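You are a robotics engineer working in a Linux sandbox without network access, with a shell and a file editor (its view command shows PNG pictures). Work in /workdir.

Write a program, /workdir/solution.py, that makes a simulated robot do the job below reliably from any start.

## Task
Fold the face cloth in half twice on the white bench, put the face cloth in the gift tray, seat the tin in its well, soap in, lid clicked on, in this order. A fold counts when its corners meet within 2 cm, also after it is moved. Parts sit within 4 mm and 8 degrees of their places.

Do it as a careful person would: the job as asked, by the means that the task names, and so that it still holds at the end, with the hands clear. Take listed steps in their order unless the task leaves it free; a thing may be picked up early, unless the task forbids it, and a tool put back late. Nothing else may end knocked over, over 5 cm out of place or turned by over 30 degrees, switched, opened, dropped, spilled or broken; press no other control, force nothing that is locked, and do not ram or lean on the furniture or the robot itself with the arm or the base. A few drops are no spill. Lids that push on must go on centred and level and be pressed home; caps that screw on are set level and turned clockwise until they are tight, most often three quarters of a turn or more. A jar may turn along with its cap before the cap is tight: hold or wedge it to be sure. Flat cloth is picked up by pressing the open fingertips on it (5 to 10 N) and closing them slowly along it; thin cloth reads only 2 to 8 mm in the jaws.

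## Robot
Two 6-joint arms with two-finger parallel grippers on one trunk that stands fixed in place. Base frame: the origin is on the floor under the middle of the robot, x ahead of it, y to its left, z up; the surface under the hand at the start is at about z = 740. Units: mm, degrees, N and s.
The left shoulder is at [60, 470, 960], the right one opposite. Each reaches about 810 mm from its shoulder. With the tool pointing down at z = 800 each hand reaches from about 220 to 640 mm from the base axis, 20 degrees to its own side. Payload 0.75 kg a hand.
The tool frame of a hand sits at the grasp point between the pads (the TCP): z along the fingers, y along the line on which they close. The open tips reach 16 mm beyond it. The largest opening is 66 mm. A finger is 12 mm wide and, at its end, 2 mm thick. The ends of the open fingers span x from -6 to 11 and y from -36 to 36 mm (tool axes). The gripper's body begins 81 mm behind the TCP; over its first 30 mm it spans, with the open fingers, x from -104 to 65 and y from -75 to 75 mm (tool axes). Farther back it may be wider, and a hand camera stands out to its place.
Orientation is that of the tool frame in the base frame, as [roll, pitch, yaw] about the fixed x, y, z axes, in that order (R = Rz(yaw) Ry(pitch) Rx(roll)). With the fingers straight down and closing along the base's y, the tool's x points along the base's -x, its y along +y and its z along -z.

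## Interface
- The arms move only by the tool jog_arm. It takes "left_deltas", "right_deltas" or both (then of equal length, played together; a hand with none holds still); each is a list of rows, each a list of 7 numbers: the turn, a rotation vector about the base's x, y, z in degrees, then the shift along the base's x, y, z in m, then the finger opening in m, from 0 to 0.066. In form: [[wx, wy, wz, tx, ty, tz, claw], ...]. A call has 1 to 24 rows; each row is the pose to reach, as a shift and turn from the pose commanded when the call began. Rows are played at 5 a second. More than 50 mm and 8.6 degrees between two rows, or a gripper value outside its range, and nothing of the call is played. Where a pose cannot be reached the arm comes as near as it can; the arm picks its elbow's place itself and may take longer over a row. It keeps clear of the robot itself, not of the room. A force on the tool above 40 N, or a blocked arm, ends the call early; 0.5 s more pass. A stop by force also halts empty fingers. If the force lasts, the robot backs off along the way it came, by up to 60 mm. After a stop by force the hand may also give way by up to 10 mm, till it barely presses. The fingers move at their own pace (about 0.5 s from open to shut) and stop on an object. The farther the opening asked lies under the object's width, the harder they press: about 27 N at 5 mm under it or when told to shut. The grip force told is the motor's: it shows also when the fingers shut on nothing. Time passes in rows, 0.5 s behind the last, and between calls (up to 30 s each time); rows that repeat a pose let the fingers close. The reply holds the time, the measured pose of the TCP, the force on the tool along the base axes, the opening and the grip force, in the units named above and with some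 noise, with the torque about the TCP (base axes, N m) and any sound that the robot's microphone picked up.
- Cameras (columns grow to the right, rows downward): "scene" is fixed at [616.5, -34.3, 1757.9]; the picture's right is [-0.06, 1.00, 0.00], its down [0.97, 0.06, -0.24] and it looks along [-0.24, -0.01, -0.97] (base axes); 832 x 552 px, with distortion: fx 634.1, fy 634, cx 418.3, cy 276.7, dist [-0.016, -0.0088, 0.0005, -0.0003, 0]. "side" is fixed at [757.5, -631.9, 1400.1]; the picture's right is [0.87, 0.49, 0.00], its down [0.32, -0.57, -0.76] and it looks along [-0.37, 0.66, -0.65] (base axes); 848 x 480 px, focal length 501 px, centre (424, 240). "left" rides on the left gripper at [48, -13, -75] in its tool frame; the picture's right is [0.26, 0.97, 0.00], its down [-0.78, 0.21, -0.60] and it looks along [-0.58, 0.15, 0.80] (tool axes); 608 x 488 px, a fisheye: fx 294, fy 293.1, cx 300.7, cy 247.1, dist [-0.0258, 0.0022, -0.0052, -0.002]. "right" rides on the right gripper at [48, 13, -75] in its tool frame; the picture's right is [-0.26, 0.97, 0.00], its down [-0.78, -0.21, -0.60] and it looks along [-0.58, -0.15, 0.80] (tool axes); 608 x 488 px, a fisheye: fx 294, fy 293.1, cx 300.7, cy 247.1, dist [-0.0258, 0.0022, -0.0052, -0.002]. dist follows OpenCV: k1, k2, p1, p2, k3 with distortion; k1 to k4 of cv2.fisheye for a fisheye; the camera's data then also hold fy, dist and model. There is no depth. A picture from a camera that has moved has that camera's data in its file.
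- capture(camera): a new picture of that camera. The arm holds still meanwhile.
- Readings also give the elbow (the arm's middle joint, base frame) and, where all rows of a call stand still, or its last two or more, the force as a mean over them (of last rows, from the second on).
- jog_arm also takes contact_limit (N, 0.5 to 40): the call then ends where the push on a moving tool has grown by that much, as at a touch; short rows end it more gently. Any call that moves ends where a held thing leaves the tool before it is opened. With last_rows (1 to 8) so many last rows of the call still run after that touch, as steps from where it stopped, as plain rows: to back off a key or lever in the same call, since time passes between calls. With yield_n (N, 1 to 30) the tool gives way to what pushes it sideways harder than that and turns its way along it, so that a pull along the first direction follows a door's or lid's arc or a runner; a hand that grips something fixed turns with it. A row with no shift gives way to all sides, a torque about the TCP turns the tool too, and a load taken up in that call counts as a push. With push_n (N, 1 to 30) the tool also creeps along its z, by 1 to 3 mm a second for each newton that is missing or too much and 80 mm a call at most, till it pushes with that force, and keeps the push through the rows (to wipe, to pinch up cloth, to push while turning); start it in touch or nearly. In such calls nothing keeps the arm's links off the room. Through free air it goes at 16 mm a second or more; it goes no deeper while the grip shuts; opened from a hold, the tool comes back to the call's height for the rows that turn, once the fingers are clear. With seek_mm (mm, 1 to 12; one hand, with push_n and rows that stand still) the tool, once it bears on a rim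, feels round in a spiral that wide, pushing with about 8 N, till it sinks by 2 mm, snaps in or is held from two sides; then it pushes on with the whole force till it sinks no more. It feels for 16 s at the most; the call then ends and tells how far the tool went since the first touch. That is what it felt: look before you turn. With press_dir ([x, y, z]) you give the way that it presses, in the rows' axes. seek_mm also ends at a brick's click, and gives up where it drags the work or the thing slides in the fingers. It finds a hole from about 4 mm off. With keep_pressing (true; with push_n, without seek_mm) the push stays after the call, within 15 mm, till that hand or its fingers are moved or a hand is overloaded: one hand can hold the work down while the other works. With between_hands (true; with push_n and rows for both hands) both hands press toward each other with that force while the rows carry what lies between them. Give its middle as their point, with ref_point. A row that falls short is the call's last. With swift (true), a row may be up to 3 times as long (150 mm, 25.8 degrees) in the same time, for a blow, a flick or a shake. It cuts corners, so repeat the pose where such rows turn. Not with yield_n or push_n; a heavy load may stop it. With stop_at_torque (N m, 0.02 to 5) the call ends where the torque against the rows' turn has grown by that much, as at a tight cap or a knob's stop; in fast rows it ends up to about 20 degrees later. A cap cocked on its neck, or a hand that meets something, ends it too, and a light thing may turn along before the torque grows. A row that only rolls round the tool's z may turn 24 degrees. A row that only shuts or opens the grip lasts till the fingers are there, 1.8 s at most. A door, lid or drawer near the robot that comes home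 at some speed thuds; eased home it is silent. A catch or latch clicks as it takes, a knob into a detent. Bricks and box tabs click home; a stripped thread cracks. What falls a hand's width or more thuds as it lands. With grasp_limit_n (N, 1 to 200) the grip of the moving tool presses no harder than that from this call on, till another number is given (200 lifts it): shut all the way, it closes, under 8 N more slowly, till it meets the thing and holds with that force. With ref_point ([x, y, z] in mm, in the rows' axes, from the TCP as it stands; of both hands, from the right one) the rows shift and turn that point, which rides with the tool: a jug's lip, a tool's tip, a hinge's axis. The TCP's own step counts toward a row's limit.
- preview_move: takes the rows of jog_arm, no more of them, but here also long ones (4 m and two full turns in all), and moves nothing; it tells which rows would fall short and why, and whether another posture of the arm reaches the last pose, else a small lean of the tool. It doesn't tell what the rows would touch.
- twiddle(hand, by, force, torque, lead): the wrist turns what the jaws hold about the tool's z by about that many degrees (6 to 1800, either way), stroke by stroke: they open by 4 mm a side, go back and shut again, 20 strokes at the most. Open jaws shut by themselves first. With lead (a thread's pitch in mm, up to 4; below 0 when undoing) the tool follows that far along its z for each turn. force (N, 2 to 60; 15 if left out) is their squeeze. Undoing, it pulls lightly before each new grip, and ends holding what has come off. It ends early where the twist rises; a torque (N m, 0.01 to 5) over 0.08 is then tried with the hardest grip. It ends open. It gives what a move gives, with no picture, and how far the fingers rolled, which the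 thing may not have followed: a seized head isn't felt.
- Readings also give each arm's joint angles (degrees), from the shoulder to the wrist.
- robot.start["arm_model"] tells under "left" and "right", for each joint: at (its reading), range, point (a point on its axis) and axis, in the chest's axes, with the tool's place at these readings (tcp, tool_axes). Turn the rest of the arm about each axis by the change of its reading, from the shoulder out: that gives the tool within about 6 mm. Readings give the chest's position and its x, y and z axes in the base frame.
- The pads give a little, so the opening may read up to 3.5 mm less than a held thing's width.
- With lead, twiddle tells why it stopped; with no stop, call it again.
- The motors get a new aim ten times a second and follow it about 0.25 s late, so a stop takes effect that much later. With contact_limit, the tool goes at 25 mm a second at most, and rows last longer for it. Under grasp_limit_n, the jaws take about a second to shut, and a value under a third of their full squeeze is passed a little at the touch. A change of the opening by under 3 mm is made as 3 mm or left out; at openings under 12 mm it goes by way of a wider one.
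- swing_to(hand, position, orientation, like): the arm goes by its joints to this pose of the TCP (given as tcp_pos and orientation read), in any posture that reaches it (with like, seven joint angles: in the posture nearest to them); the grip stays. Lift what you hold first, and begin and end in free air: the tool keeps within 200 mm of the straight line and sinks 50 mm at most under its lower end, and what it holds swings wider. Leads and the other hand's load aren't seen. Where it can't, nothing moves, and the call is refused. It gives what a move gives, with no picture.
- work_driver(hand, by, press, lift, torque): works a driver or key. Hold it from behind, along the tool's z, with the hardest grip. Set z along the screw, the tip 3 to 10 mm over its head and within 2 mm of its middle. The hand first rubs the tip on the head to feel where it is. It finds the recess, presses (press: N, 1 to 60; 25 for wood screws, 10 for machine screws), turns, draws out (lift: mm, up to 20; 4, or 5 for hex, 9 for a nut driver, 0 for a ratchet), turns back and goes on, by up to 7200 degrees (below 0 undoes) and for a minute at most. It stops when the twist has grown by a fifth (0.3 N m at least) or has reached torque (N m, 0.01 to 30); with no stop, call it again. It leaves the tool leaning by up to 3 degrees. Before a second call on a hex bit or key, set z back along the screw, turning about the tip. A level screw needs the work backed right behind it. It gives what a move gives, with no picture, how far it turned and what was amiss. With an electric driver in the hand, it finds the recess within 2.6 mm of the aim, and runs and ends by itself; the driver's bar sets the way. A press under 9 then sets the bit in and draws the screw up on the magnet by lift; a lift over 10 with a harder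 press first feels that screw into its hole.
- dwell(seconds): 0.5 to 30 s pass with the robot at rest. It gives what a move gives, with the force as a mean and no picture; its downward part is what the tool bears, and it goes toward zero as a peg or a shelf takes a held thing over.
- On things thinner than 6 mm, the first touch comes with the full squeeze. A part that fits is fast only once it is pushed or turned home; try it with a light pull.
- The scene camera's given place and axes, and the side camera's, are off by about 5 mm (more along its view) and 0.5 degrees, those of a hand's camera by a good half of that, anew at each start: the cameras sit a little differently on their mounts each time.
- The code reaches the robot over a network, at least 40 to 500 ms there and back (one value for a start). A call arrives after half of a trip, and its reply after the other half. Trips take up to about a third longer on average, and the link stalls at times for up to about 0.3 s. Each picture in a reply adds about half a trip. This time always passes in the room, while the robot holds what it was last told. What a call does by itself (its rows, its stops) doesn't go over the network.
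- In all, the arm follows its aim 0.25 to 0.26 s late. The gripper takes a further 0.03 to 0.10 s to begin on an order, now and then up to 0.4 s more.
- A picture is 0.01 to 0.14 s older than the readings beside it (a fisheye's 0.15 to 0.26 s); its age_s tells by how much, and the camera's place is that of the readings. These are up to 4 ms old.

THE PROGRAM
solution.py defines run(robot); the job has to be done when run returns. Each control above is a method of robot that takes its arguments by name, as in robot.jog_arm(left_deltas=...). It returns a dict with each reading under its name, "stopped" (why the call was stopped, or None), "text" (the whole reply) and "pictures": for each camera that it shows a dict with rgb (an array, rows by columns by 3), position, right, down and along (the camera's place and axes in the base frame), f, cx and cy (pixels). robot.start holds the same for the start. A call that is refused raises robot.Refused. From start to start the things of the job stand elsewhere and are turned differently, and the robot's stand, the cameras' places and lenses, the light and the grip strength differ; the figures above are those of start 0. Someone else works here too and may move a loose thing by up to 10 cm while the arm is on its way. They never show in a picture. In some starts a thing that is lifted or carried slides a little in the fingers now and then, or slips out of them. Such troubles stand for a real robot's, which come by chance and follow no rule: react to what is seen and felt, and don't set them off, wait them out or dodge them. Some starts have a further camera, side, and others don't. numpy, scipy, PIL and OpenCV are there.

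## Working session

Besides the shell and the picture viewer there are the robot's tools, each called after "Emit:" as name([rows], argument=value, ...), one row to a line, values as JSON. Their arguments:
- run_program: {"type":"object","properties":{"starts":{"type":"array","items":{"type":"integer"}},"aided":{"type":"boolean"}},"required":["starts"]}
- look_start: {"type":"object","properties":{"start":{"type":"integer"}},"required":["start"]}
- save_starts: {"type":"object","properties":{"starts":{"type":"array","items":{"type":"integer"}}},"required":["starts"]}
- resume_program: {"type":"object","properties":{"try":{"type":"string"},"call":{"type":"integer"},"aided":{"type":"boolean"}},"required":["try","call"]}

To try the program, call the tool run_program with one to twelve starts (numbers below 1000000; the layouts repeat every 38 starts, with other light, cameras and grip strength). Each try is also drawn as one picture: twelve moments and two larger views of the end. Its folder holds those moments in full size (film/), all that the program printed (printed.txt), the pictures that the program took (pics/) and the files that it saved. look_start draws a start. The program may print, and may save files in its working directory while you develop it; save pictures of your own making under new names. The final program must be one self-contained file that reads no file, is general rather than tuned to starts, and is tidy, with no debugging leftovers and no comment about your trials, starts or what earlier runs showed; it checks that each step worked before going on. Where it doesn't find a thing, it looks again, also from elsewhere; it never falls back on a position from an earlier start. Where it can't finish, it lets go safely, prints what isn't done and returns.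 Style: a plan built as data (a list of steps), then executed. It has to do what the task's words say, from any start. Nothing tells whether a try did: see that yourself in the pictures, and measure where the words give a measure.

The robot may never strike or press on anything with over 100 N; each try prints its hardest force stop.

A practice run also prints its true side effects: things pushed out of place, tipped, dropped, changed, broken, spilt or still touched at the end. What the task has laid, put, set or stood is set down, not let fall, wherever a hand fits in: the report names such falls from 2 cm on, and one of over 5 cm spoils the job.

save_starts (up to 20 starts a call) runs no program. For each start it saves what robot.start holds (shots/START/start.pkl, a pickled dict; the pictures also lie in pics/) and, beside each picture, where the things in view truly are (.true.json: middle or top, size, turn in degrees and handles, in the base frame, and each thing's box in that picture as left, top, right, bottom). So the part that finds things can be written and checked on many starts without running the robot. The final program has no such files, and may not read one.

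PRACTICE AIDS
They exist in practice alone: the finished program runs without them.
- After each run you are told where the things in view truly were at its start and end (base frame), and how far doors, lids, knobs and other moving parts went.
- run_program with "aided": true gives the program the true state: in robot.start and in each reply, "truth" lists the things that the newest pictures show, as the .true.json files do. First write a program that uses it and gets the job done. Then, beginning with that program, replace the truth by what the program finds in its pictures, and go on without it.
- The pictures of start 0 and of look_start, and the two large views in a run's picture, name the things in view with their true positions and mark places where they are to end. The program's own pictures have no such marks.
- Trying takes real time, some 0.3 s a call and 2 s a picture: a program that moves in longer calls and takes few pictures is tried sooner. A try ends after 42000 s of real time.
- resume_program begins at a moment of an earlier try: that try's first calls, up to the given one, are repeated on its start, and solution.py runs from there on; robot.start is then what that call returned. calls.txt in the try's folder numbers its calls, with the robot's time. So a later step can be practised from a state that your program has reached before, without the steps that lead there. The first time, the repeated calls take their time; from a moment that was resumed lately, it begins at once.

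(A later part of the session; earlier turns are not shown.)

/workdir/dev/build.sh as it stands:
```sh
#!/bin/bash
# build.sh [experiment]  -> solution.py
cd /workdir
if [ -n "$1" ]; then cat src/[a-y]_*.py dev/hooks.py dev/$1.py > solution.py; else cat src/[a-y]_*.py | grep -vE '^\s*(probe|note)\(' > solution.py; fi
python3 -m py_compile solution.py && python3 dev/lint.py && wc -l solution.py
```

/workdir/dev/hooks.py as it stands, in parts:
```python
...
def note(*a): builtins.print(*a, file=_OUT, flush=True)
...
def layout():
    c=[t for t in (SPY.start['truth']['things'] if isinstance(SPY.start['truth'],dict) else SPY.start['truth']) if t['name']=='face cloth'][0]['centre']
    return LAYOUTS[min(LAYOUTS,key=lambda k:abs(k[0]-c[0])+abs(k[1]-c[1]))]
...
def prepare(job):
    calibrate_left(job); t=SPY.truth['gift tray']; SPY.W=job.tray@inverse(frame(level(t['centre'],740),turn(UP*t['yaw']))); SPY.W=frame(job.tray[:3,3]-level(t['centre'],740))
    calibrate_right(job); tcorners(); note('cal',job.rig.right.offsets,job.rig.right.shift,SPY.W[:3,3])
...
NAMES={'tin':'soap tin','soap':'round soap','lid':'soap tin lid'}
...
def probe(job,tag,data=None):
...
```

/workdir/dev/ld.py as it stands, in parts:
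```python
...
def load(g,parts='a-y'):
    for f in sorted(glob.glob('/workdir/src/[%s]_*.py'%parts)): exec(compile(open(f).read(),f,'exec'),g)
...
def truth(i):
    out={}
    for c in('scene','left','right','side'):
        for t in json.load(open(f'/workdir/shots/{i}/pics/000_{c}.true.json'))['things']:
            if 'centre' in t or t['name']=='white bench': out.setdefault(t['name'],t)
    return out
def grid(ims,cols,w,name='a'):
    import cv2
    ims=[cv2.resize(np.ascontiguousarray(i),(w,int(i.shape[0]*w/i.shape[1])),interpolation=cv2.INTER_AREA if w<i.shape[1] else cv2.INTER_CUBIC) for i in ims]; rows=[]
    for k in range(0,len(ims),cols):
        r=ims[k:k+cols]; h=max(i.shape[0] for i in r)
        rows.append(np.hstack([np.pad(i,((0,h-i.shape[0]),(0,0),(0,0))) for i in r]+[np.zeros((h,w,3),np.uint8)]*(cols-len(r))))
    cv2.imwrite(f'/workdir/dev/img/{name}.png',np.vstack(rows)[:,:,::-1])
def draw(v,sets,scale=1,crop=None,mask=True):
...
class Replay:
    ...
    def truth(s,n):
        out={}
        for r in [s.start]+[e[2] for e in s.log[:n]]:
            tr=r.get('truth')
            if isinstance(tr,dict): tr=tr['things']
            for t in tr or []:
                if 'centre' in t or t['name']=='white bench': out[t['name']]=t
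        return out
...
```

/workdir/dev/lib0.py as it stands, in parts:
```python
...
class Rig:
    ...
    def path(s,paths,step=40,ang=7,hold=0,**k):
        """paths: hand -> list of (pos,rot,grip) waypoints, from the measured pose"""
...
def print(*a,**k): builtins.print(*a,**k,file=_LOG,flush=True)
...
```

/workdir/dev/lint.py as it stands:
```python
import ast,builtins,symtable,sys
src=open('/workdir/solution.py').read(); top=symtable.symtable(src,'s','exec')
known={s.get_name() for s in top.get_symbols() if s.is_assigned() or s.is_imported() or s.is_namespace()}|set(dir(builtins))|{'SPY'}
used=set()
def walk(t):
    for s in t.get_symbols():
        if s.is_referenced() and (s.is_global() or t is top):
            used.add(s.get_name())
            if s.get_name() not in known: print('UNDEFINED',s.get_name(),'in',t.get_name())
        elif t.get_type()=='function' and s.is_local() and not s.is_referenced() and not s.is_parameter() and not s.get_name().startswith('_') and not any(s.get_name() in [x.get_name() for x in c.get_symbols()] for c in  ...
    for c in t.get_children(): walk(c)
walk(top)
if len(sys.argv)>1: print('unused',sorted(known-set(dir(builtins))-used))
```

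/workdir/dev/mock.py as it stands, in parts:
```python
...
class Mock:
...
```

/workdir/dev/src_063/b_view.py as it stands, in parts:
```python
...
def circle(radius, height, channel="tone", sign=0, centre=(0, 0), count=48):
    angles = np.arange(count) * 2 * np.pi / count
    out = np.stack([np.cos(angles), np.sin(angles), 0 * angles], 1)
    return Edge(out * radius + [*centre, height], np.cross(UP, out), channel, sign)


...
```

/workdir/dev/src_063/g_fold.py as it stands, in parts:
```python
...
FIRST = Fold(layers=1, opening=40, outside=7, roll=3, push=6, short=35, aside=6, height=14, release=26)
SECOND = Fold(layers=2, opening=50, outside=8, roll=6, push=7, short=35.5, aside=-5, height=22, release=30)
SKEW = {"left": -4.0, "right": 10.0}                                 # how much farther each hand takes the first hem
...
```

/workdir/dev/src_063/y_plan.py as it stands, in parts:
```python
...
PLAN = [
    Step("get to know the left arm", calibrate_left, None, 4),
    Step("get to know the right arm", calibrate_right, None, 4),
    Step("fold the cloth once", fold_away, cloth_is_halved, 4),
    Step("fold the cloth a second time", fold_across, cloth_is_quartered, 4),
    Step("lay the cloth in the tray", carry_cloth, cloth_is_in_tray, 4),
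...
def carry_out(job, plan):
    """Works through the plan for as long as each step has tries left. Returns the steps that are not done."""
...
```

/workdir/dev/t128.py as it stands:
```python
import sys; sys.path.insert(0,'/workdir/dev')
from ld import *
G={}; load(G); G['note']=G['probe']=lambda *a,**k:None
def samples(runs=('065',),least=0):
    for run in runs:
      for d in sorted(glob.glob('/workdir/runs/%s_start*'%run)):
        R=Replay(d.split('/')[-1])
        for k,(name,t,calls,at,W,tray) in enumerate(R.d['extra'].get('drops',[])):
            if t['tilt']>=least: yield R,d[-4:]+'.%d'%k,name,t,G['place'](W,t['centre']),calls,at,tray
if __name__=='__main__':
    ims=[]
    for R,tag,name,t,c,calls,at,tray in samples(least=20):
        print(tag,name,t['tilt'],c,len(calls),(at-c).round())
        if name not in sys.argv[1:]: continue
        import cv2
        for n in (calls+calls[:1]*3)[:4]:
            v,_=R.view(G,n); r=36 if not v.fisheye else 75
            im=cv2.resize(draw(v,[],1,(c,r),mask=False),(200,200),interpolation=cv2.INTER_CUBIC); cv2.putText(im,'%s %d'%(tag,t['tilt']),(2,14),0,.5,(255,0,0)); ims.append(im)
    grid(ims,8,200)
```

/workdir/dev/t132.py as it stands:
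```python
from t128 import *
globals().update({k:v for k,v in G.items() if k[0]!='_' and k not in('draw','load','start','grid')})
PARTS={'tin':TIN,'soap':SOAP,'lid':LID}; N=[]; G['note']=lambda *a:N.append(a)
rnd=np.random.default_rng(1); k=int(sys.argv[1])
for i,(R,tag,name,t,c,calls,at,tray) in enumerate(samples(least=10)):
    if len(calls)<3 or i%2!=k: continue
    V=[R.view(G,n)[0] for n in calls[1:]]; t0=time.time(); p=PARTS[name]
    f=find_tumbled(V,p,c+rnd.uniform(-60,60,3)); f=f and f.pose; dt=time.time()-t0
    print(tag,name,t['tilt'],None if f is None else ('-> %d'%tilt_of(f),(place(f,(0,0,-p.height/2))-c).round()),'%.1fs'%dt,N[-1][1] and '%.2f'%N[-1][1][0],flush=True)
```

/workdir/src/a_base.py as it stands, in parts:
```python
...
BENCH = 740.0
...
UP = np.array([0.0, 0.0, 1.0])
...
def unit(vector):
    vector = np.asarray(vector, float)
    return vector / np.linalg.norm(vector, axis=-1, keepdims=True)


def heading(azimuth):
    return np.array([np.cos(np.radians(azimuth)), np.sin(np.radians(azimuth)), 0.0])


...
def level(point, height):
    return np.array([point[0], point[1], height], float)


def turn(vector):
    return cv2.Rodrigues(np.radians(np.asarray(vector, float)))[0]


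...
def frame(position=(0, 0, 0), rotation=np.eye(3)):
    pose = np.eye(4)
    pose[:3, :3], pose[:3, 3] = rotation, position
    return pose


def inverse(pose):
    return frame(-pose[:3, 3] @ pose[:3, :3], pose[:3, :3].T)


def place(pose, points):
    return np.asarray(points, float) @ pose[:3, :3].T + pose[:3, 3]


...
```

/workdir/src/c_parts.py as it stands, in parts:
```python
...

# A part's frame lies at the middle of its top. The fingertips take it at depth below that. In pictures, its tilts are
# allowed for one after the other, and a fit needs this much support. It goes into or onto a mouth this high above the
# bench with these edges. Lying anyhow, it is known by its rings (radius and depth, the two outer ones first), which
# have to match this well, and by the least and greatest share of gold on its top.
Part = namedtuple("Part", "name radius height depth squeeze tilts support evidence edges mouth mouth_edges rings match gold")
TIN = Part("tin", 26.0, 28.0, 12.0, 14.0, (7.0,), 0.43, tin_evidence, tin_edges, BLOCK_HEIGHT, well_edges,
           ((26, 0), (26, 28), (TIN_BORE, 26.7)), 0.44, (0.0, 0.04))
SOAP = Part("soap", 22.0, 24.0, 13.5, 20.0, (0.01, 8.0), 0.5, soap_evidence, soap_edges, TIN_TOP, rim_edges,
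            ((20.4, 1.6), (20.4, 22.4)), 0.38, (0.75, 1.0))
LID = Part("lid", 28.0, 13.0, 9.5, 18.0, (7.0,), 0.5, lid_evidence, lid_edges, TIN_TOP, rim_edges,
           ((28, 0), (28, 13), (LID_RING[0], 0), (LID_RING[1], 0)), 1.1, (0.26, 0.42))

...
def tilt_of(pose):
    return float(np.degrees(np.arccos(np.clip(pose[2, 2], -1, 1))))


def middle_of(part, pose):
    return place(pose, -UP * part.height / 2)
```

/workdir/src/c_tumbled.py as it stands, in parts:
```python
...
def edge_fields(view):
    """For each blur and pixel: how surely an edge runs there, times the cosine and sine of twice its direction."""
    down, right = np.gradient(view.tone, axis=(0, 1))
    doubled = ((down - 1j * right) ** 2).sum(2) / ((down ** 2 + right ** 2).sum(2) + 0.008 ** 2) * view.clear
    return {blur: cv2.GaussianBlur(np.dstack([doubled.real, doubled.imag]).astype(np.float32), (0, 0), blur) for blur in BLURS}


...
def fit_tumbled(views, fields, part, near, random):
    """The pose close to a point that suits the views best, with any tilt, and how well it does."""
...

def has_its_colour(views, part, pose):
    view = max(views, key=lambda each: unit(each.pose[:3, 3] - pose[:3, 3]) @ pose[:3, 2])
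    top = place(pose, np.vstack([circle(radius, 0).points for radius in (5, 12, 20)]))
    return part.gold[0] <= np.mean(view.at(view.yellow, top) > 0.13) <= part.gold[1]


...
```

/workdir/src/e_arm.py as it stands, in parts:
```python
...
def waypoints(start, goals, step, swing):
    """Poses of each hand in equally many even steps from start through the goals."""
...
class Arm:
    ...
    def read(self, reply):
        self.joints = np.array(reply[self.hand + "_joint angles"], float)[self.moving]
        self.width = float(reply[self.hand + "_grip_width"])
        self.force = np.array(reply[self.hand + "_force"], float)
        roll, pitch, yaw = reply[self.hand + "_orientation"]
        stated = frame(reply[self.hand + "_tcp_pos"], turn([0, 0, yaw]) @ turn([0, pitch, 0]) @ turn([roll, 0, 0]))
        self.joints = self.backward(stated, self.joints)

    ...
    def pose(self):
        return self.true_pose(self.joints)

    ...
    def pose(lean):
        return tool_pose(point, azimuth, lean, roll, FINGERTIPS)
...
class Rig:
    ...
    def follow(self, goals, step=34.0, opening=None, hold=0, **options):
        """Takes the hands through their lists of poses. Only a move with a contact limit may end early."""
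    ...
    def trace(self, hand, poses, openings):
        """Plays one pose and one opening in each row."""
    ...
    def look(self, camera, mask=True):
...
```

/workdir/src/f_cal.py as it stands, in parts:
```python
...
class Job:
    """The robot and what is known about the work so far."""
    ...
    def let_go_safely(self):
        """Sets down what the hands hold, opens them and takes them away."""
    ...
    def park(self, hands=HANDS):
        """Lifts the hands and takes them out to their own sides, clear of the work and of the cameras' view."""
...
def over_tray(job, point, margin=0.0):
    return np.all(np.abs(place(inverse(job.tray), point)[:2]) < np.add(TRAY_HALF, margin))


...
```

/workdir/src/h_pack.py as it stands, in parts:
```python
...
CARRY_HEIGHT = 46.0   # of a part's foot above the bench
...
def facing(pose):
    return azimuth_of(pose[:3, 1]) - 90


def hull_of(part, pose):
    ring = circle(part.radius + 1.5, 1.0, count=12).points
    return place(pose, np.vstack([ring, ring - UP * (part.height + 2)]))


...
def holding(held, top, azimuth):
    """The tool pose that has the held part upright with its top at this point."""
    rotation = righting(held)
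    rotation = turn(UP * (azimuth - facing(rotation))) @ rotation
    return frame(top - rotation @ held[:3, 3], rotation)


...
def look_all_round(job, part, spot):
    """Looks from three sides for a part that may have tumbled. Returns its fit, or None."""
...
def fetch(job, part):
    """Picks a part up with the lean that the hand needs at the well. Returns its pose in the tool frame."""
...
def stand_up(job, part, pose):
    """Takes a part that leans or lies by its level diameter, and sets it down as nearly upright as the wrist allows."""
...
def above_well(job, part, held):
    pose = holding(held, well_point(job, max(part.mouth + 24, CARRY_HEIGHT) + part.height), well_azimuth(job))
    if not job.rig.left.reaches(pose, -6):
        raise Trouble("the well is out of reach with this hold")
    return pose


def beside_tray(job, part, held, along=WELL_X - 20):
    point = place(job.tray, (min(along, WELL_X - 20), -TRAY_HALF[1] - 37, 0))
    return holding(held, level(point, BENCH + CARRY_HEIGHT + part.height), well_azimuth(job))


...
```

```bash
cd /workdir; dev/build.sh x33; cd dev; (python3 t132.py 0 > /tmp/a0.txt 2>&1 &) ; python3 t132.py 1 > /tmp/a1.txt 2>&1; sleep 15; cat /tmp/a0.txt /tmp/a1.txt; cat ld.py | head -60; cat t117.py | head -30; ls r06*.py
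```

```text
UNDEFINED beside_well in drop
1994 solution.py
2546.0 tin 50 ('-> 49', array([-0., -1.,  1.])) 5.9s 0.65
2546.2 soap 94 ('-> 87', array([1., 1., 0.])) 3.9s 0.49
2549.1 tin 11 ('-> 9', array([-1.,  2.,  2.])) 5.7s 0.75
2549.4 lid 28 ('-> 28', array([-2.,  2.,  0.])) 7.6s 1.61
2552.2 soap 10 ('-> 5', array([ 0., -1., -1.])) 3.8s 0.60
2555.1 soap 29 ('-> 23', array([-1.,  0., -0.])) 3.9s 0.59
2555.3 lid 15 ('-> 15', array([0., 1., 1.])) 7.3s 1.63
2558.1 tin 38 ('-> 39', array([-1., -0.,  0.])) 5.8s 0.66
2558.5 soap 10 ('-> 5', array([-1.,  0.,  1.])) 3.8s 0.63
2558.7 lid 25 ('-> 24', array([-0., -0.,  0.])) 7.3s 1.67
2564.2 tin 14 ('-> 15', array([ 0.,  4., -0.])) 5.6s 0.63
2568.1 tin 28 ('-> 30', array([-1., -1., -0.])) 6.0s 0.60
2568.5 soap 40 ('-> 37', array([-0., -2., -2.])) 4.0s 0.49
2571.0 tin 35 ('-> 35', array([-0.,  1.,  0.])) 6.1s 0.59
2571.2 lid 49 ('-> 50', array([-0.,  0.,  0.])) 8.2s 1.57
2574.1 tin 57 ('-> 56', array([-1.,  1., -2.])) 6.3s 0.67
2574.5 lid 23 ('-> 22', array([-0.,  1., -1.])) 8.2s 1.62
2577.4 tin 90 ('-> 90', array([ 1., -1., -1.])) 6.0s 0.49
2577.6 soap 15 ('-> 10', array([-1.,  0., -1.])) 3.9s 0.53
2580.4 tin 180 ('-> 179', array([ 1.,  0., -2.])) 5.9s 0.61
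2546.1 tin 10 ('-> 9', array([ 0., -0.,  1.])) 5.9s 0.68
2546.7 lid 16 ('-> 15', array([-0.,  0.,  1.])) 7.8s 1.67
2549.2 tin 54 ('-> 52', array([-0.,  1., -2.])) 5.9s 0.56
2552.1 tin 38 ('-> 39', array([ 0., -1.,  0.])) 5.8s 0.60
2555.0 tin 32 ('-> 33', array([-0.,  2.,  0.])) 5.9s 0.60
2555.2 lid 10 ('-> 8', array([-1.,  1.,  1.])) 7.5s 1.64
2558.0 tin 10 ('-> 8', array([1., 0., 0.])) 5.9s 0.64
2558.4 tin 16 ('-> 16', array([ 0., -0.,  1.])) 5.7s 0.71
2558.6 tin 12 ('-> 10', array([-0.,  0.,  1.])) 5.8s 0.71
2561.5 lid 13 ('-> 12', array([-2.,  1.,  1.])) 8.0s 1.55
2564.5 lid 15 ('-> 11', array([-1.,  1.,  1.])) 8.2s 1.66
2568.3 tin 39 ('-> 40', array([ 0., -1., -0.])) 6.4s 0.55
2568.6 lid 122 None 7.3s None
2571.1 soap 94 ('-> 92', array([-1., -0.,  1.])) 4.2s 0.55
2574.0 tin 21 ('-> 21', array([ 1.,  3., -1.])) 6.3s 0.67
2574.2 tin 11 ('-> 10', array([ 0.,  2., -0.])) 6.2s 0.66
2574.7 soap 94 ('-> 60', array([ 46.,  64., -18.])) 4.3s 0.45
2577.5 lid 11 ('-> 9', array([ 0., -0., -0.])) 8.0s 1.52
2580.0 tin 180 ('-> 178', array([ 1., -2., -2.])) 6.0s 0.50
2580.5 lid 28 ('-> 28', array([ 1., -0., -0.])) 7.7s 1.65
import glob,pickle,json,sys,time
import numpy as np
np.set_printoptions(precision=2,suppress=True,linewidth=200)
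def load(g,parts='a-y'):
    for f in sorted(glob.glob('/workdir/src/[%s]_*.py'%parts)): exec(compile(open(f).read(),f,'exec'),g)
def start(i): return pickle.load(open(f'/workdir/shots/{i}/start.pkl','rb'))
def truth(i):
    out={}
    for c in('scene','left','right','side'):
        for t in json.load(open(f'/workdir/shots/{i}/pics/000_{c}.true.json'))['things']:
            if 'centre' in t or t['name']=='white bench': out.setdefault(t['name'],t)
    return out
def grid(ims,cols,w,name='a'):
    import cv2
    ims=[cv2.resize(np.ascontiguousarray(i),(w,int(i.shape[0]*w/i.shape[1])),interpolation=cv2.INTER_AREA if w<i.shape[1] else cv2.INTER_CUBIC) for i in ims]; rows=[]
    for k in range(0,len(ims),cols):
        r=ims[k:k+cols]; h=max(i.shape[0] for i in r)
        rows.append(np.hstack([np.pad(i,((0,h-i.shape[0]),(0,0),(0,0))) for i in r]+[np.zeros((h,w,3),np.uint8)]*(cols-len(r))))
    cv2.imwrite(f'/workdir/dev/img/{name}.png',np.vstack(rows)[:,:,::-1])
def draw(v,sets,scale=1,crop=None,mask=True):
    import cv2
    im=v.rgb.copy()
    if mask: im[v.clear==0]=im[v.clear==0]*0.6+[70,0,70]
    im=cv2.resize(im.astype(np.uint8),None,fx=scale,fy=scale,interpolation=cv2.INTER_CUBIC)
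    for P,col in sets:
        for p in v.project(P).reshape(-1,3-1): cv2.circle(im,(int(round((p[0]+.5)*scale-.5)),int(round((p[1]+.5)*scale-.5))),1,col,-1)
    if crop is not None:
        c=v.project(crop[0])*scale; r=crop[1]*scale; im=np.pad(im,((r,r),(r,r),(0,0))); im=im[int(c[1]):int(c[1])+2*r,int(c[0]):int(c[0])+2*r]
    return im
class Replay:
    class Refused(Exception): pass
    def __init__(s,run):
        import cv2,re
        s.dir='/workdir/runs/'+run; s.d=pickle.load(open(s.dir+'/log.pkl','rb')); s.log=s.d['log']; s.n=0
        s.start=s.d.get('start') or start(int(re.search(r'start(\d+)',run).group(1)))
        for c,p in s.start['pictures'].items():
            if 'rgb' not in p: p['rgb']=s.rgb(0,c) 
    def rgb(s,n,c):
        import cv2
        fs=[f for f in sorted(glob.glob(s.dir+'/pics/*.png')) if '/000_' not in f]
        f=fs[s.captures().index(n)] if n else f'{s.dir}/pics/000_{c}.png'; assert c in f.split('/')[-1]
        return cv2.imread(f)[:,:,::-1].copy() if __import__('os').path.exists(f) else np.zeros((8,8,3),np.uint8)
    def reply(s,n):
        r=dict(s.log[n-1][2]); r['pictures']={c:{**p,'rgb':s.rgb(n,c)} for c,p in r.get('pictures',{}).items()}; return r
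    def __getattr__(s,name):
        def call(**k):
            s.n+=1; assert s.log[s.n-1][0]==name,(s.n,name,s.log[s.n-1][0]); return s.reply(s.n)
        return call
    def truth(s,n):
        out={}
        for r in [s.start]+[e[2] for e in s.log[:n]]:
            tr=r.get('truth')
            if isinstance(tr,dict): tr=tr['things']
            for t in tr or []:
                if 'centre' in t or t['name']=='white bench': out[t['name']]=t
        return out
    def captures(s,cam=None): return [i+1 for i,e in enumerate(s.log) if e[0]=='capture' and cam in (None,e[1]['camera'])]
    def view(s,G,n):
        """calibrated view of call n, and the rig at that time"""
        rig=G['Rig'](s); rig.fixed=s.d['fixed']
import numpy as np, itertools
# start: corners, tray middle (x,y), tray turn, tin, soap, lid
R={
224:([[507,324,755],[503,321,762],[517,331,770],[504,324,748]],(557,209),-95,(545,98,759),(545,97,760),(545,98,770)),
225:([[548,355,757],[541,350,761],[553,353,771],[547,355,748]],(605,247),-92,(600,136,759),(601,135,760),(600,136,770)),
226:([[487,331,756],[484,329,762],[495,333,771],[490,326,748]],(559,221),-88,(562,109,759),(564,110,760),(562,109,770)),
227:([[523,257,758],[517,252,762],[528,253,770],[524,258,748]],(570,145),-97,(555,34,759),(553,33,760),(555,34,770)),
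228:([[514,319,758],[511,317,764],[520,316,770],[514,323,748]],(568,210),-95,(557,100,759),(556,101,760),(557,100,770)),
229:([[466,280,755],[465,280,761],[478,280,770],[466,278,748]],(530,171),-90,(528,60,759),(528,59,760),(528,60,770)),
230:([[498,417,757],[496,411,764],[506,416,772],[500,417,748]],(557,300),-95,(545,189,759),(546,187,760),(545,189,770)),
231:([[537,314,755],[536,317,761],[548,313,772],[538,306,748]],(575,198),-105,(545,90,759),(544,90,760),(545,90,770)),
232:([[501,420,753],[494,416,755],[503,417,770],[504,418,748]],(564,311),-90,(563,199,759),(562,198,760),(563,199,770)),
233:([[555,401,755],[551,398,759],[563,404,768],[555,396,748]],(623,290),-88,(625,177,759),(625,177,760),(625,177,770)),
234:([[524,319,754],[523,324,759],[531,322,769],[524,319,748]],(576,199),-94,(568,88,759),(568,87,760),(568,88,770)),
235:([[521,306,756],[511,304,759],[524,305,770],[521,300,748]],(564,193),-100,(545,82,759),(546,83,760),(545,82,770)),
}
def show(R):
  for s,(c,t,a,tin,soap,lid) in R.items():
    c=np.array(c,float); P=list(itertools.combinations(range(4),2))
    pl=max(np.linalg.norm((c[i]-c[j])[:2]) for i,j in P); d3={(i,j):np.linalg.norm(c[i]-c[j]) for i,j in P}
    w=np.array(t)+112*np.array([np.cos(np.radians(a)),np.sin(np.radians(a))])
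    print(s,'plane %.1f'%pl,'3d max %.1f'%max(d3.values()),'3d pairs',{k:round(v) for k,v in d3.items()},'tin-well %.1f'%np.linalg.norm(np.array(tin[:2])-w),'soap-tin %.1f'%np.hypot(soap[0]-tin[0],soap[1]-tin[1]),'lid-tin %.1f'%np.hypot(lid[0]-tin[0],lid[1]-tin[1]),tin[2],soap[2],lid[2])
if __name__=='__main__': show(R)
r062.py
```

```bash
cd /workdir/dev; cat > t134.py <<'E'
from t128 import *
globals().update({k:v for k,v in G.items() if k[0]!='_' and k not in('draw','load','start','grid')})
PARTS={'tin':TIN,'soap':SOAP,'lid':LID}
ims=[]
for i,(R,tag,name,t,c,calls,at,tray) in enumerate(samples(least=10)):
    if name!='soap' or len(calls)<3: continue
    V=[R.view(G,n)[0] for n in calls[1:]]; p=SOAP
    F=[edge_fields(v) for v in V]; rnd=np.random.default_rng(0)
    out=[]
    for g in [c]*3+([c+[46,64,-10]]*3 if tag=='2574.7' else []):
        f=fit_tumbled(V,F,p,g,rnd); pose=f.pose
        view=max(V,key=lambda each: unit(each.pose[:3,3]-pose[:3,3])@pose[:3,2])
        top=place(pose,np.vstack([circle(r,0).points for r in (5,12,20)])); y=view.at(view.yellow,top)
        out.append('%.2f t%d d%d y[%.2f %.2f %.2f]'%(f.support,tilt_of(pose),np.linalg.norm(middle_of(p,pose)-c),*np.percentile(y,[10,25,50])))
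    print(tag,t['tilt'],len(V),out)
    if tag=='2574.7':
        for v in V: ims.append(draw(v,[(c[None],(255,0,0)),((c+[46,64,-18])[None],(0,0,255))],1))
grid(ims,3,500)
E
python3 t134.py
```

```text
2546.2 94 3 ['0.49 t91 d1 y[0.11 0.16 0.20]', '0.49 t87 d1 y[0.03 0.21 0.23]', '0.48 t90 d0 y[0.06 0.12 0.17]']
2552.2 10 3 ['0.60 t6 d1 y[0.23 0.33 0.36]', '0.60 t4 d1 y[0.22 0.33 0.36]', '0.59 t3 d1 y[0.23 0.34 0.36]']
2555.1 29 3 ['0.58 t23 d0 y[0.24 0.35 0.37]', '0.58 t23 d1 y[0.25 0.35 0.37]', '0.57 t22 d1 y[0.21 0.35 0.37]']
2558.5 10 3 ['0.63 t2 d1 y[0.20 0.36 0.37]', '0.63 t2 d0 y[0.18 0.35 0.37]', '0.63 t6 d1 y[0.21 0.31 0.35]']
2568.5 40 3 ['0.36 t18 d1 y[0.22 0.30 0.36]', '0.37 t19 d1 y[0.23 0.29 0.36]', '0.48 t37 d2 y[0.21 0.34 0.35]']
2571.1 94 3 ['0.56 t92 d1 y[0.01 0.26 0.34]', '0.55 t92 d1 y[0.01 0.26 0.34]', '0.55 t91 d1 y[-0.00 0.24 0.34]']
2574.7 94 3 ['0.48 t82 d4 y[0.05 0.08 0.11]', '0.48 t81 d2 y[0.04 0.08 0.12]', '0.48 t82 d2 y[0.06 0.11 0.15]', '0.45 t60 d89 y[0.18 0.18 0.19]', '0.44 t60 d90 y[0.18 0.18 0.19]', '0.44 t60 d85 y[0.18 0.18 0.19]']
2577.6 15 3 ['0.53 t10 d1 y[0.21 0.32 0.35]', '0.53 t10 d1 y[0.21 0.32 0.35]', '0.53 t10 d1 y[0.22 0.32 0.34]']
```

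View /workdir/dev/img/a.png

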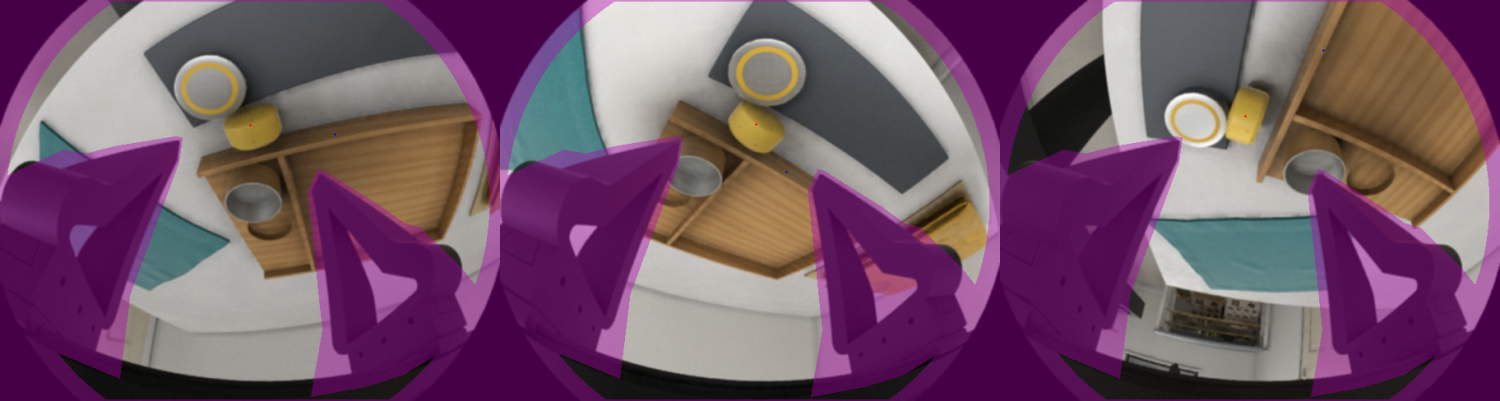

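```bash
cd /workdir; python3 - <<'E'
p='src/c_parts.py'; s=open(p).read()
s=s.replace('''# A part's frame lies at''','''def yellow_on(view, pose, radii, depth=0.0):
    return view.at(view.yellow, place(pose, np.vstack([circle(radius, -depth).points for radius in radii])))


def tin_colours(view, pose):
    return np.mean(yellow_on(view, pose, (5, 12, 20)) > 0.13) < 0.04


def soap_colours(view, pose):
    return np.median(yellow_on(view, pose, (4, 9), SOAP.height / 2)) > 0.25


def lid_colours(view, pose):
    return 0.26 < np.mean(yellow_on(view, pose, (5, 12, 20)) > 0.13) < 0.42


# A part's frame lies at''')
s=s.replace("# have to match this well, and by the least and greatest share of gold on its top.","# have to match this well, and by its colours.")
s=s.replace("rings match gold","rings match colours")
s=s.replace("0.44, (0.0, 0.04))","0.44, tin_colours)").replace("0.38, (0.75, 1.0))","0.38, soap_colours)").replace("1.1, (0.26, 0.42))","1.1, lid_colours)")
open(p,'w').write(s)
p='src/c_tumbled.py'; s=open(p).read()
s=s.replace('''def has_its_colour(views, part, pose):
    view = max(views, key=lambda each: unit(each.pose[:3, 3] - pose[:3, 3]) @ pose[:3, 2])
    top = place(pose, np.vstack([circle(radius, 0).points for radius in (5, 12, 20)]))
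    return part.gold[0] <= np.mean(view.at(view.yellow, top) > 0.13) <= part.gold[1]
''','''def has_its_colours(views, part, pose):
    return part.colours(max(views, key=lambda view: unit(view.pose[:3, 3] - pose[:3, 3]) @ pose[:3, 2]), pose)
''').replace("has_its_colour(","has_its_colours(")
open(p,'w').write(s)
E
cd dev; sed -i "s/if len(calls)<3 or i%2!=k: continue/if len(calls)<3 or i%2!=k or (sys.argv[2:] and name not in sys.argv[2:]): continue/" t132.py; (python3 t132.py 0 soap > /tmp/a0.txt 2>&1 &) ; python3 t132.py 1 soap > /tmp/a1.txt 2>&1; sleep 3; cat /tmp/a0.txt /tmp/a1.txt; cat t118.py; cat x23.py x19.py x32.py
```

```text
2546.2 soap 94 ('-> 88', array([1., 1., 0.])) 4.1s 0.49
2552.2 soap 10 ('-> 5', array([-0., -1., -0.])) 4.0s 0.60
2571.1 soap 94 ('-> 88', array([-1.,  0.,  1.])) 4.0s 0.56
2574.7 soap 94 ('-> 89', array([-1.,  1.,  1.])) 3.9s 0.50
import sys,glob,pickle,numpy as np
np.set_printoptions(precision=1,suppress=True,linewidth=200)
def rows(run):
    for d in sorted(glob.glob('runs/%s_start*'%run)):
        try: L=pickle.load(open(d+'/log.pkl','rb'))
        except Exception as e: continue
        yield d[5:],L
for run in sys.argv[1:]:
    A=[];B=[]
    for name,L in rows(run):
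        pr={}
        for p in L['extra'].get('probe',[]): pr.setdefault(p[0],p)
        if 'carried' not in pr: continue
        f=pr['fold2'][2]; c=pr['carried'][2]
        T=L['tray']; a=np.arctan2(T[1,0],T[0,0])+np.pi/2-np.radians(10)   # packet axes in the tray
        R=np.array([[np.cos(a),-np.sin(a),0],[np.sin(a),np.cos(a),0],[0,0,1]])
        cc=(c-c[3])@R; cc=np.c_[cc[:,1],-cc[:,0],cc[:,2]]   # bench axes: x outward of fold 1, y outward of fold 2
        ff=f-f[3]; A.append(ff[:3].ravel()); B.append(cc[:3].ravel())
        m=lambda q,n:np.linalg.norm(q[:,None,:n]-q[:,:n],axis=2).max()
        print(name,'fold',ff[:3].ravel().round().astype(int),'%d/%d'%(m(f,2),m(f,3)),' tray',cc[:3].ravel().round().astype(int),'%d/%d'%(m(c,2),m(c,3)))
    print('mean fold',np.mean(A,0),'\nsd       ',np.std(A,0),'\nmean tray',np.mean(B,0),'\nsd       ',np.std(B,0))
LOOKS.update(pinch3=['left'],down3=['left'],open3=['left'],carried=['left'],down2=['left'])
def experiment(job):
    prepare(job)
    left=carry_out(job,PLAN[2:5])
    if left: print('FAILED',left[0].name)
def experiment(job):
    prepare(job)
    left=carry_out(job,PLAN[2:7])
    if not left and layout()%4==0:
        try: lay_aside(job,LID,fetch(job,LID))
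        except Trouble as e: print(e)
        job.let_go_safely(); print('aside',SPY.truth['soap tin lid']['centre'])
    left=left or carry_out(job,PLAN[7:])
    if left: print('FAILED',left[0].name)
    job.let_go_safely(); probe(job,'end')
def soap_deep(job):
    def enter(held, mouth):
        return lower(job, SOAP, held, mouth, job.rig.left.tips[2] - foot_of(job, SOAP, held)[2, 3] - P['gap']) > 3
    put_in(job, SOAP, enter)
def experiment(job):
    P['gap']=(1.5,-2,-2)[layout()%3]
    prepare(job); job.free_spot=np.array([340.,-20,740])
    left=carry_out(job,[PLAN[5],PLAN[6]._replace(action=soap_deep)])
    print('gap',P['gap'],'opened',[round(p[3]) for p in SPY.extra['parts'] if p[0]=='opened'])
    if left: print('FAILED',left[0].name)
```

```bash
cd /workdir; sed -i 's/short=35.5, aside=-5, height=22/short=36.5, aside=-4, height=22/' src/g_fold.py; grep -n "^SECOND" src/g_fold.py
cat > dev/x34.py <<'E'
# whole job; each part is dropped on the way (up to 3 times, until it lies tilted), then the plan goes on
def drop(job, part, rnd, late):
    rig, arm = job.rig, job.rig.left
    held = fetch(job, part)
    top = place(arm.pose, held[:3, 3])
    lifted = holding(held, level(top, max(BENCH + CARRY_HEIGHT + part.height, top[2] + 22)), facing(arm.pose))
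    rig.follow({"left": [lifted]}, step=14, hold=1)
    along = place(inverse(job.tray), top)[0] + 25
    detour = [] if over_tray(job, top) else [beside_tray(job, part, held, along), beside_tray(job, part, held)]
    if late and detour: rig.follow({"left": detour}, step=26, hold=1); detour = []
    poses = waypoints({0: arm.pose}, {0: detour + [above_well(job, part, held)]}, 26, 6.5)[0][:24]
    k = int(rnd.integers(0, max(len(poses) - (4 if late else 2), 1))); poses = (poses + poses[-1:])[:k + 2]
    job.way_down = {}
    rig.trace("left", poses, [0] * k + [2 * part.radius + 5] * 2)
    job.last_seen[part.name] = place(arm.pose, held[:3, 3])
    job.let_go_safely(); rig.look("scene")
    t = dict(SPY.truth[NAMES[part.name]])
    SPY.extra.setdefault('drops', []).append((part.name, t, [len(SPY.log)], job.last_seen[part.name], SPY.W, job.tray))
    print('%s%s z%d t%d;' % (part.name[0], 'L' if late else '', t['centre'][2] - 740, t['tilt']), end=' ')
    note('DROPPED', part.name, t['centre'], t['tilt'])
    return t['tilt']
def experiment(job):
    prepare(job)
    left = carry_out(job, PLAN[2:5]); rnd = np.random.default_rng(layout())
    for part, steps in ((TIN, PLAN[5:6]), (SOAP, PLAN[6:7]), (LID, PLAN[7:])):
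        if left: break
        for n in range(3 if part is TIN or (part is SOAP) == (layout() % 2 == 0) else 1):
            try:
                if drop(job, part, rnd, n > 0) > 15: break
            except Trouble as e: print('[%s]' % e, end=' '); job.let_go_safely()
        left = carry_out(job, steps)
    if left: print('FAILED', left[0].name)
    job.let_go_safely(); probe(job, 'end')
E
dev/build.sh && python3 dev/m11.py 2>&1 | tail -8; dev/build.sh x34; cat dev/mock.py | head -70
```

```text
13:SECOND = Fold(layers=2, opening=50, outside=8, roll=6, push=7, short=36.5, aside=-4, height=22, release=30)
1860 solution.py
0:425,22  1:425,-42 [(61, 'left', 0, 1, -38, 13, [491.0, 254.0, 769.0])] 2:425,50  3:425,22  4:426,50  5:474,50  6:430,6  7:436,-18  8:436,14 [(61, 'left', 0, 1, -37, 12, [529.0, 270.0, 780.0])] 9:425,50  10:432,6  11:426,10  12:425,50  13:425,50  14:474,86  15:425,50 [(61, 'left', 0, 1, -38, 13, [523.0, 291.0, 776.0])] 16:426,22  17:425,-38 [(61, 'left', 0, 1, -38, 13, [494.0, 254.0, 770.0])] 18:488,50  19:426,-2  20:425,34 [(61, 'left', 0, 1, -39, 13, [514.0, 273.0, 780.0])] 21:425,50  22:434,50  23:430,14  24:428,30  25:425,6  26:425,50  27:425,10  28:436,50  29:428,-6  30:425,50  31:425,50  32:436,50  33:425,50  34:425,10  35:478,34  36:434,14  37:440,-58  2001 solution.py
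"""Kinematic stand-in: follows commands exactly; pictures are those of the start."""
import pickle, numpy as np, copy
class Refused(Exception): pass
class Mock:
    Refused=Refused; least=5
    def __init__(s,G,n):
        s.G=G; s.start=pickle.load(open('/workdir/shots/%d/start.pkl'%n,'rb')); s.arms={h:G['Arm'](h,s.start) for h in G['HANDS']}
        s.state=dict(s.start); s.time=0; s.worst=[]; s.calls=0
    def jog_arm(s,**k):
        G=s.G; s.calls+=1
        for h,a in s.arms.items():
            rows=k.get(h+'_deltas')
            if rows is None: continue
            assert 1<=len(rows)<=24
            p0=a.forward(a.joints)[0]; last=p0
            for r in rows:
                p=G['nudged'](p0,np.r_[np.array(r[3:6])*1000,r[:3]]); g=G['step_between'](last,p); last=p
                if np.linalg.norm(g[:3])>50 or np.linalg.norm(g[3:])>8.6 or not 0<=r[6]<=0.066: raise Refused('row too long')
                a.joints=a.backward(p,a.joints); e=np.linalg.norm(G['step_between'](a.forward(a.joints)[0],p))
                out=np.maximum(a.limits[:,0]-a.joints,a.joints-a.limits[:,1])
                if e>1 or out.max()>-2 or abs(a.joints[4])<14: s.worst.append((s.calls,h,round(e),int(out.argmax()),round(out.max()),round(a.joints[4]),p[:3,3].round().tolist()))
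            p=a.forward(a.joints)[0]; R=p[:3,:3]; q=np.zeros(7); q[a.moving]=a.joints
            s.state.update({h+'_joint angles':q,h+'_tcp_pos':p[:3,3],h+'_grip_width':max(rows[-1][6]*1000,s.least),h+'_force':[0,0,10.],
              h+'_orientation':np.degrees([np.arctan2(R[2,1],R[2,2]),-np.arcsin(R[2,0]),np.arctan2(R[1,0],R[0,0])])})
            n=len(rows)
        s.time+=n/5+.5; return {**s.state,'time':s.time,'stopped':None,'pictures':{},'text':''}
    def capture(s,camera):
        G=s.G; pic=dict(s.start['pictures'][camera])
        if camera in s.arms:
            a=s.arms[camera]; p=a.forward(a.joints)[0]@a.stated_mount; pic.update(position=p[:3,3],right=p[:3,0],down=p[:3,1],along=p[:3,2])
        return {'pictures':{camera:pic},'stopped':None}
```

```bash
cd /workdir; cat dev/m11.py; cat > dev/m12.py <<'E'
import sys; sys.path.insert(0,'/workdir/dev')
from ld import *
from mock import Mock
G={}; load(G); N=[]; G['note']=lambda *a:N.append(a); G['probe']=lambda *a,**k:None
globals().update({k:v for k,v in G.items() if k[0]!='_' and k not in('draw','load','start','grid')})
rnd=np.random.default_rng(0)
for n in range(0,38,2):
    m=Mock(G,n); job=Job(m); T=truth(n); t=T['gift tray']
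    job.tray=frame(level(t['centre'],740),turn(UP*t['yaw'])); job.near_edge=280; job.free_spot=np.array([345.,-10,740])
    out=[]
    for k in range(4):
        part=(TIN,SOAP,LID,TIN)[k]; m.least=2*part.radius-1; m.worst=[]
        tilt=(30,90,25,55)[k]; R=turn(heading(rnd.uniform(0,360))*tilt)
        c=place(job.tray,(rnd.uniform(0,130),-148+rnd.uniform(-20,20),24)); pose=frame(c+R[:,2]*part.height/2,R)
        job.park(); N.clear()
        try:
            if k==0: look_all_round(job,part,c)
            H=[]; take0=G['take']
            G['take']=lambda *a:(H.append(take0(*a)),H[-1])[1]
            stand_up(job,part,pose); G['take']=take0
            e=job.rig.left.pose@H[0]
            out.append('%d->%d z%d m%d l%d%s'%(tilt,tilt_of(e),hull_of(part,e)[:,2].min()-740,N[-1][2],N[-1][3],m.worst[:1] or ''))
        except Trouble as e: out.append(str(e)); G['take']=take0
        job.let_go_safely()
    print(n,out)
E
python3 dev/m12.py
```

```text
import sys,json,traceback; sys.path.insert(0,'/workdir/dev'); from mock import *
import os; os.chdir('/tmp')
G={}; exec(open('/workdir/solution.py').read(),G); globals().update({k:v for k,v in G.items() if k[0]!='_'})
G['probe']=G['note']=lambda *a,**k:None; G['check_hold']=G['check_unmoved']=lambda *a:None
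def rect(c,w,h,az=0):
    P=[c+heading(az)*a*w/2+heading(az+90)*b*h/2 for a,b in((-1,1),(-1,-1),(1,-1),(1,1),(-1,1))]
    return np.vstack([np.linspace(p,q,int(np.linalg.norm(q-p)),endpoint=False) for p,q in zip(P,P[1:])])
for n in map(int,sys.argv[1:]) if sys.argv[1:] else range(38):
    m=Mock(G,n); job=Job(m)
    try:
        job.park(); job.scene=job.rig.look('scene'); job.tray=find_tray(job.scene,[15,15,8,.5,.5,5]).pose; job.tray=frame(level(job.tray[:3,3],740),turn(UP*azimuth_of(job.tray[:3,0])))
        T=json.load(open('/workdir/shots/%d/pics/000_scene.true.json'%n))['things']
        pts=np.vstack([np.array(t['centre'])-[0,28,0] for t in T if 'centre' in t and t['name'] in('soap tin','soap tin lid','round soap')]+[np.array(t['centre'])-[0,135,0] for t in T if 'centre' in t and t['name']=='tin board']+[place(job.tray,(151,-111,0))])
        G['clutter']=lambda v:np.repeat(pts,5,0)
        C=np.array([t for t in T if t['name']=='face cloth'][0]['own_corners'],float); o0=rect(C.mean(0),303,303,(azimuth_of(C[1]-C[0])+45)%90-45)
        s=frame(folding_site(job.scene,o0)); far,ll=s[:2,3]
        o1=rect(place(s,(-76,-151,3)),152,302); o2=rect(place(s,(-66,-88,3)),152,152); o3=rect(place(job.tray,(COMPARTMENT_X,0,10)),152,152,azimuth_of(job.tray[:3,0])+90)
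        G['cloth_end']=lambda *a:0
        for f,o,o_ in((fold_away,o0,o1),(fold_across,o1,o1),(carry_cloth,o2,o2),(carry_cloth,o3,o3)):
            G['cloth_outline']=lambda v,h=3:o_; G['survey_cloth']=lambda job,n,o=o:(job.park(),o)[1]; f(job); assert not job.way_down
        for v in job.overviews(): pass
        print('%d:%d,%d'%(n,far,ll),m.worst[:1] or '',end=' ')
    except Exception: print('\n',n,[l.strip()[17:60] for l in traceback.format_exc().split("\n") if "line" in l][1:4],traceback.format_exc().split('\n')[-2])
0 ['30->12 z-2 m13 l14', "90->32 z3 m12 l14[(20, 'left', 0, 1, -39, 11, [353.0, 2.0, 829.0])]", '25->12 z-1 m28 l10', "55->12 z3 m42 l0[(38, 'left', 0, 1, -38, 9, [348.0, 5.0, 817.0])]"]
2 ["30->0 z1 m37 l10[(11, 'left', 0, 1, -40, 12, [356.0, 29.0, 816.0])]", "90->22 z2 m23 l25[(20, 'left', 0, 1, -39, 13, [352.0, 20.0, 817.0])]", "25->0 z1 m21 l10[(30, 'left', 0, 1, -37, 14, [352.0, 15.0, 808.0])]", "55->12 z2 m34 l0[(40, 'left', 0, 1, -41, 14, [362.0, 40.0, 822.0])]"]
4 ['30->12 z-2 m14 l14', "90->22 z2 m35 l25[(20, 'left', 0, 1, -39, 13, [353.0, 20.0, 816.0])]", '25->12 z-2 m17 l10', '55->12 z-2 m8 l40']
6 ['30->12 z0 m34 l14', "90->22 z3 m28 l25[(19, 'left', 0, 1, -38, 11, [352.0, 11.0, 817.0])]", '25->12 z-1 m26 l10', "55->13 z2 m40 l0[(38, 'left', 0, 1, -39, 12, [355.0, 18.0, 817.0])]"]
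8 ["30->0 z3 m26 l10[(10, 'left', 0, 1, -38, 10, [356.0, -1.0, 823.0])]", "90->42 z3 m11 l5[(19, 'left', 0, 1, -39, 9, [352.0, -3.0, 832.0])]", 'the lid is out of reach', 'the tin is out of reach']
10 ["30->0 z2 m35 l10[(10, 'left', 0, 1, -39, 12, [357.0, 18.0, 817.0])]", "90->28 z2 m13 l19[(20, 'left', 0, 1, -42, 13, [380.0, 70.0, 818.0])]", 'the lid is out of reach', 'the tin is out of reach']
12 ["30->0 z2 m37 l10[(11, 'left', 0, 1, -38, 13, [359.0, 19.0, 812.0])]", "90->22 z2 m42 l25[(21, 'left', 0, 1, -40, 13, [363.0, 34.0, 817.0])]", "25->0 z2 m35 l10[(31, 'left', 0, 1, -35, 13, [347.0, -12.0, 808.0])]", "55->13 z2 m38 l0[(41, 'left', 0, 1, -41, 12, [365.0, 37.0, 821.0])]"]
14 ["30->0 z2 m27 l10[(10, 'left', 0, 1, -38, 12, [368.0, 24.0, 813.0])]", "90->22 z2 m36 l25[(20, 'left', 0, 1, -39, 11, [357.0, 19.0, 817.0])]", "25->13 z3 m-19 l30[(25, 'left', 0, 3, 3, -70, [352.0, 458.0, 971.0])]", 'the tin is out of reach']
16 ["30->0 z3 m32 l10[(10, 'left', 0, 1, -37, 14, [359.0, 14.0, 813.0])]", "90->23 z2 m32 l25[(19, 'left', 0, 1, -38, 12, [349.0, 13.0, 816.0])]", "25->13 z2 m-19 l30[(24, 'left', 0, 3, 3, -71, [346.0, 460.0, 972.0])]", 'the tin is out of reach']
18 ["30->0 z3 m35 l10[(10, 'left', 0, 1, -38, 13, [370.0, 26.0, 813.0])]", "90->27 z3 m9 l19[(20, 'left', 0, 1, -39, 14, [360.0, 14.0, 828.0])]", "25->0 z2 m19 l10[(31, 'left', 0, 1, -33, 13, [346.0, -10.0, 795.0])]", "55->12 z3 m29 l0[(41, 'left', 0, 1, -38, 10, [361.0, 16.0, 817.0])]"]
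20 ["30->0 z3 m18 l10[(10, 'left', 0, 1, -38, 12, [363.0, 6.0, 823.0])]", "90->23 z3 m13 l25[(20, 'left', 0, 1, -40, 14, [385.0, 52.0, 817.0])]", "25->1 z-2 m-17 l40[(25, 'left', 0, 3, 2, -67, [353.0, 447.0, 967.0])]", 'the tin is out of reach']
22 ["30->0 z2 m42 l10[(10, 'left', 0, 1, -38, 13, [353.0, 13.0, 816.0])]", "90->23 z2 m40 l25[(20, 'left', 0, 1, -39, 12, [353.0, 19.0, 817.0])]", "25->0 z2 m30 l10[(30, 'left', 0, 1, -35, 13, [347.0, -12.0, 807.0])]", "55->0 z2 m8 l15[(40, 'left', 0, 5, 1, 37, [379.0, 137.0, 827.0])]"]
24 ["30->0 z2 m37 l10[(11, 'left', 0, 1, -38, 13, [354.0, 15.0, 812.0])]", "90->23 z2 m31 l25[(21, 'left', 0, 1, -39, 12, [350.0, 14.0, 816.0])]", "25->12 z2 m-19 l30[(26, 'left', 0, 3, 3, -69, [347.0, 454.0, 968.0])]", 'the tin is out of reach']
26 ["30->0 z2 m33 l10[(10, 'left', 0, 1, -41, 14, [364.0, 43.0, 817.0])]", "90->22 z2 m32 l25[(20, 'left', 0, 1, -39, 12, [353.0, 21.0, 816.0])]", "25->0 z2 m37 l10[(31, 'left', 0, 1, -33, 13, [350.0, -9.0, 795.0])]", "55->12 z2 m35 l0[(40, 'left', 0, 1, -42, 13, [370.0, 53.0, 823.0])]"]
28 ["30->0 z2 m37 l10[(10, 'left', 0, 1, -38, 11, [354.0, 15.0, 816.0])]", "90->22 z2 m40 l25[(20, 'left', 0, 1, -39, 13, [350.0, 20.0, 816.0])]", "25->0 z2 m41 l10[(30, 'left', 0, 1, -35, 14, [347.0, -12.0, 808.0])]", "55->12 z3 m41 l0[(39, 'left', 0, 1, -39, 13, [354.0, 18.0, 817.0])]"]
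30 ["30->0 z0 m26 l10[(10, 'left', 0, 1, -42, 12, [345.0, 44.0, 815.0])]", '90->77 z-3 m10 l10', "25->0 z1 m28 l10[(30, 'left', 0, 1, -36, 14, [351.0, 3.0, 808.0])]", "55->13 z0 m20 l0[(41, 'left', 0, 1, -45, 12, [347.0, 63.0, 822.0])]"]
32 ["30->0 z1 m32 l10[(11, 'left', 0, 1, -41, 14, [370.0, 52.0, 817.0])]", "90->23 z2 m14 l25[(21, 'left', 0, 1, -51, 12, [415.0, 205.0, 821.0])]", "25->0 z2 m30 l10[(31, 'left', 0, 1, -35, 13, [347.0, -12.0, 807.0])]", "55->12 z3 m36 l0[(41, 'left', 0, 1, -41, 13, [367.0, 42.0, 823.0])]"]
34 ['30->12 z-1 m21 l15', "90->22 z2 m8 l25[(19, 'left', 0, 1, -38, 10, [349.0, 6.0, 817.0])]", "25->0 z2 m22 l10[(28, 'left', 0, 1, -35, 12, [347.0, -12.0, 808.0])]", '55->12 z-2 m12 l40']
36 ["30->0 z2 m40 l10[(10, 'left', 0, 1, -38, 13, [356.0, 17.0, 812.0])]", "90->23 z3 m28 l25[(20, 'left', 0, 1, -38, 11, [348.0, 4.0, 816.0])]", 'the lid is out of reach', 'the tin is out of reach']
```

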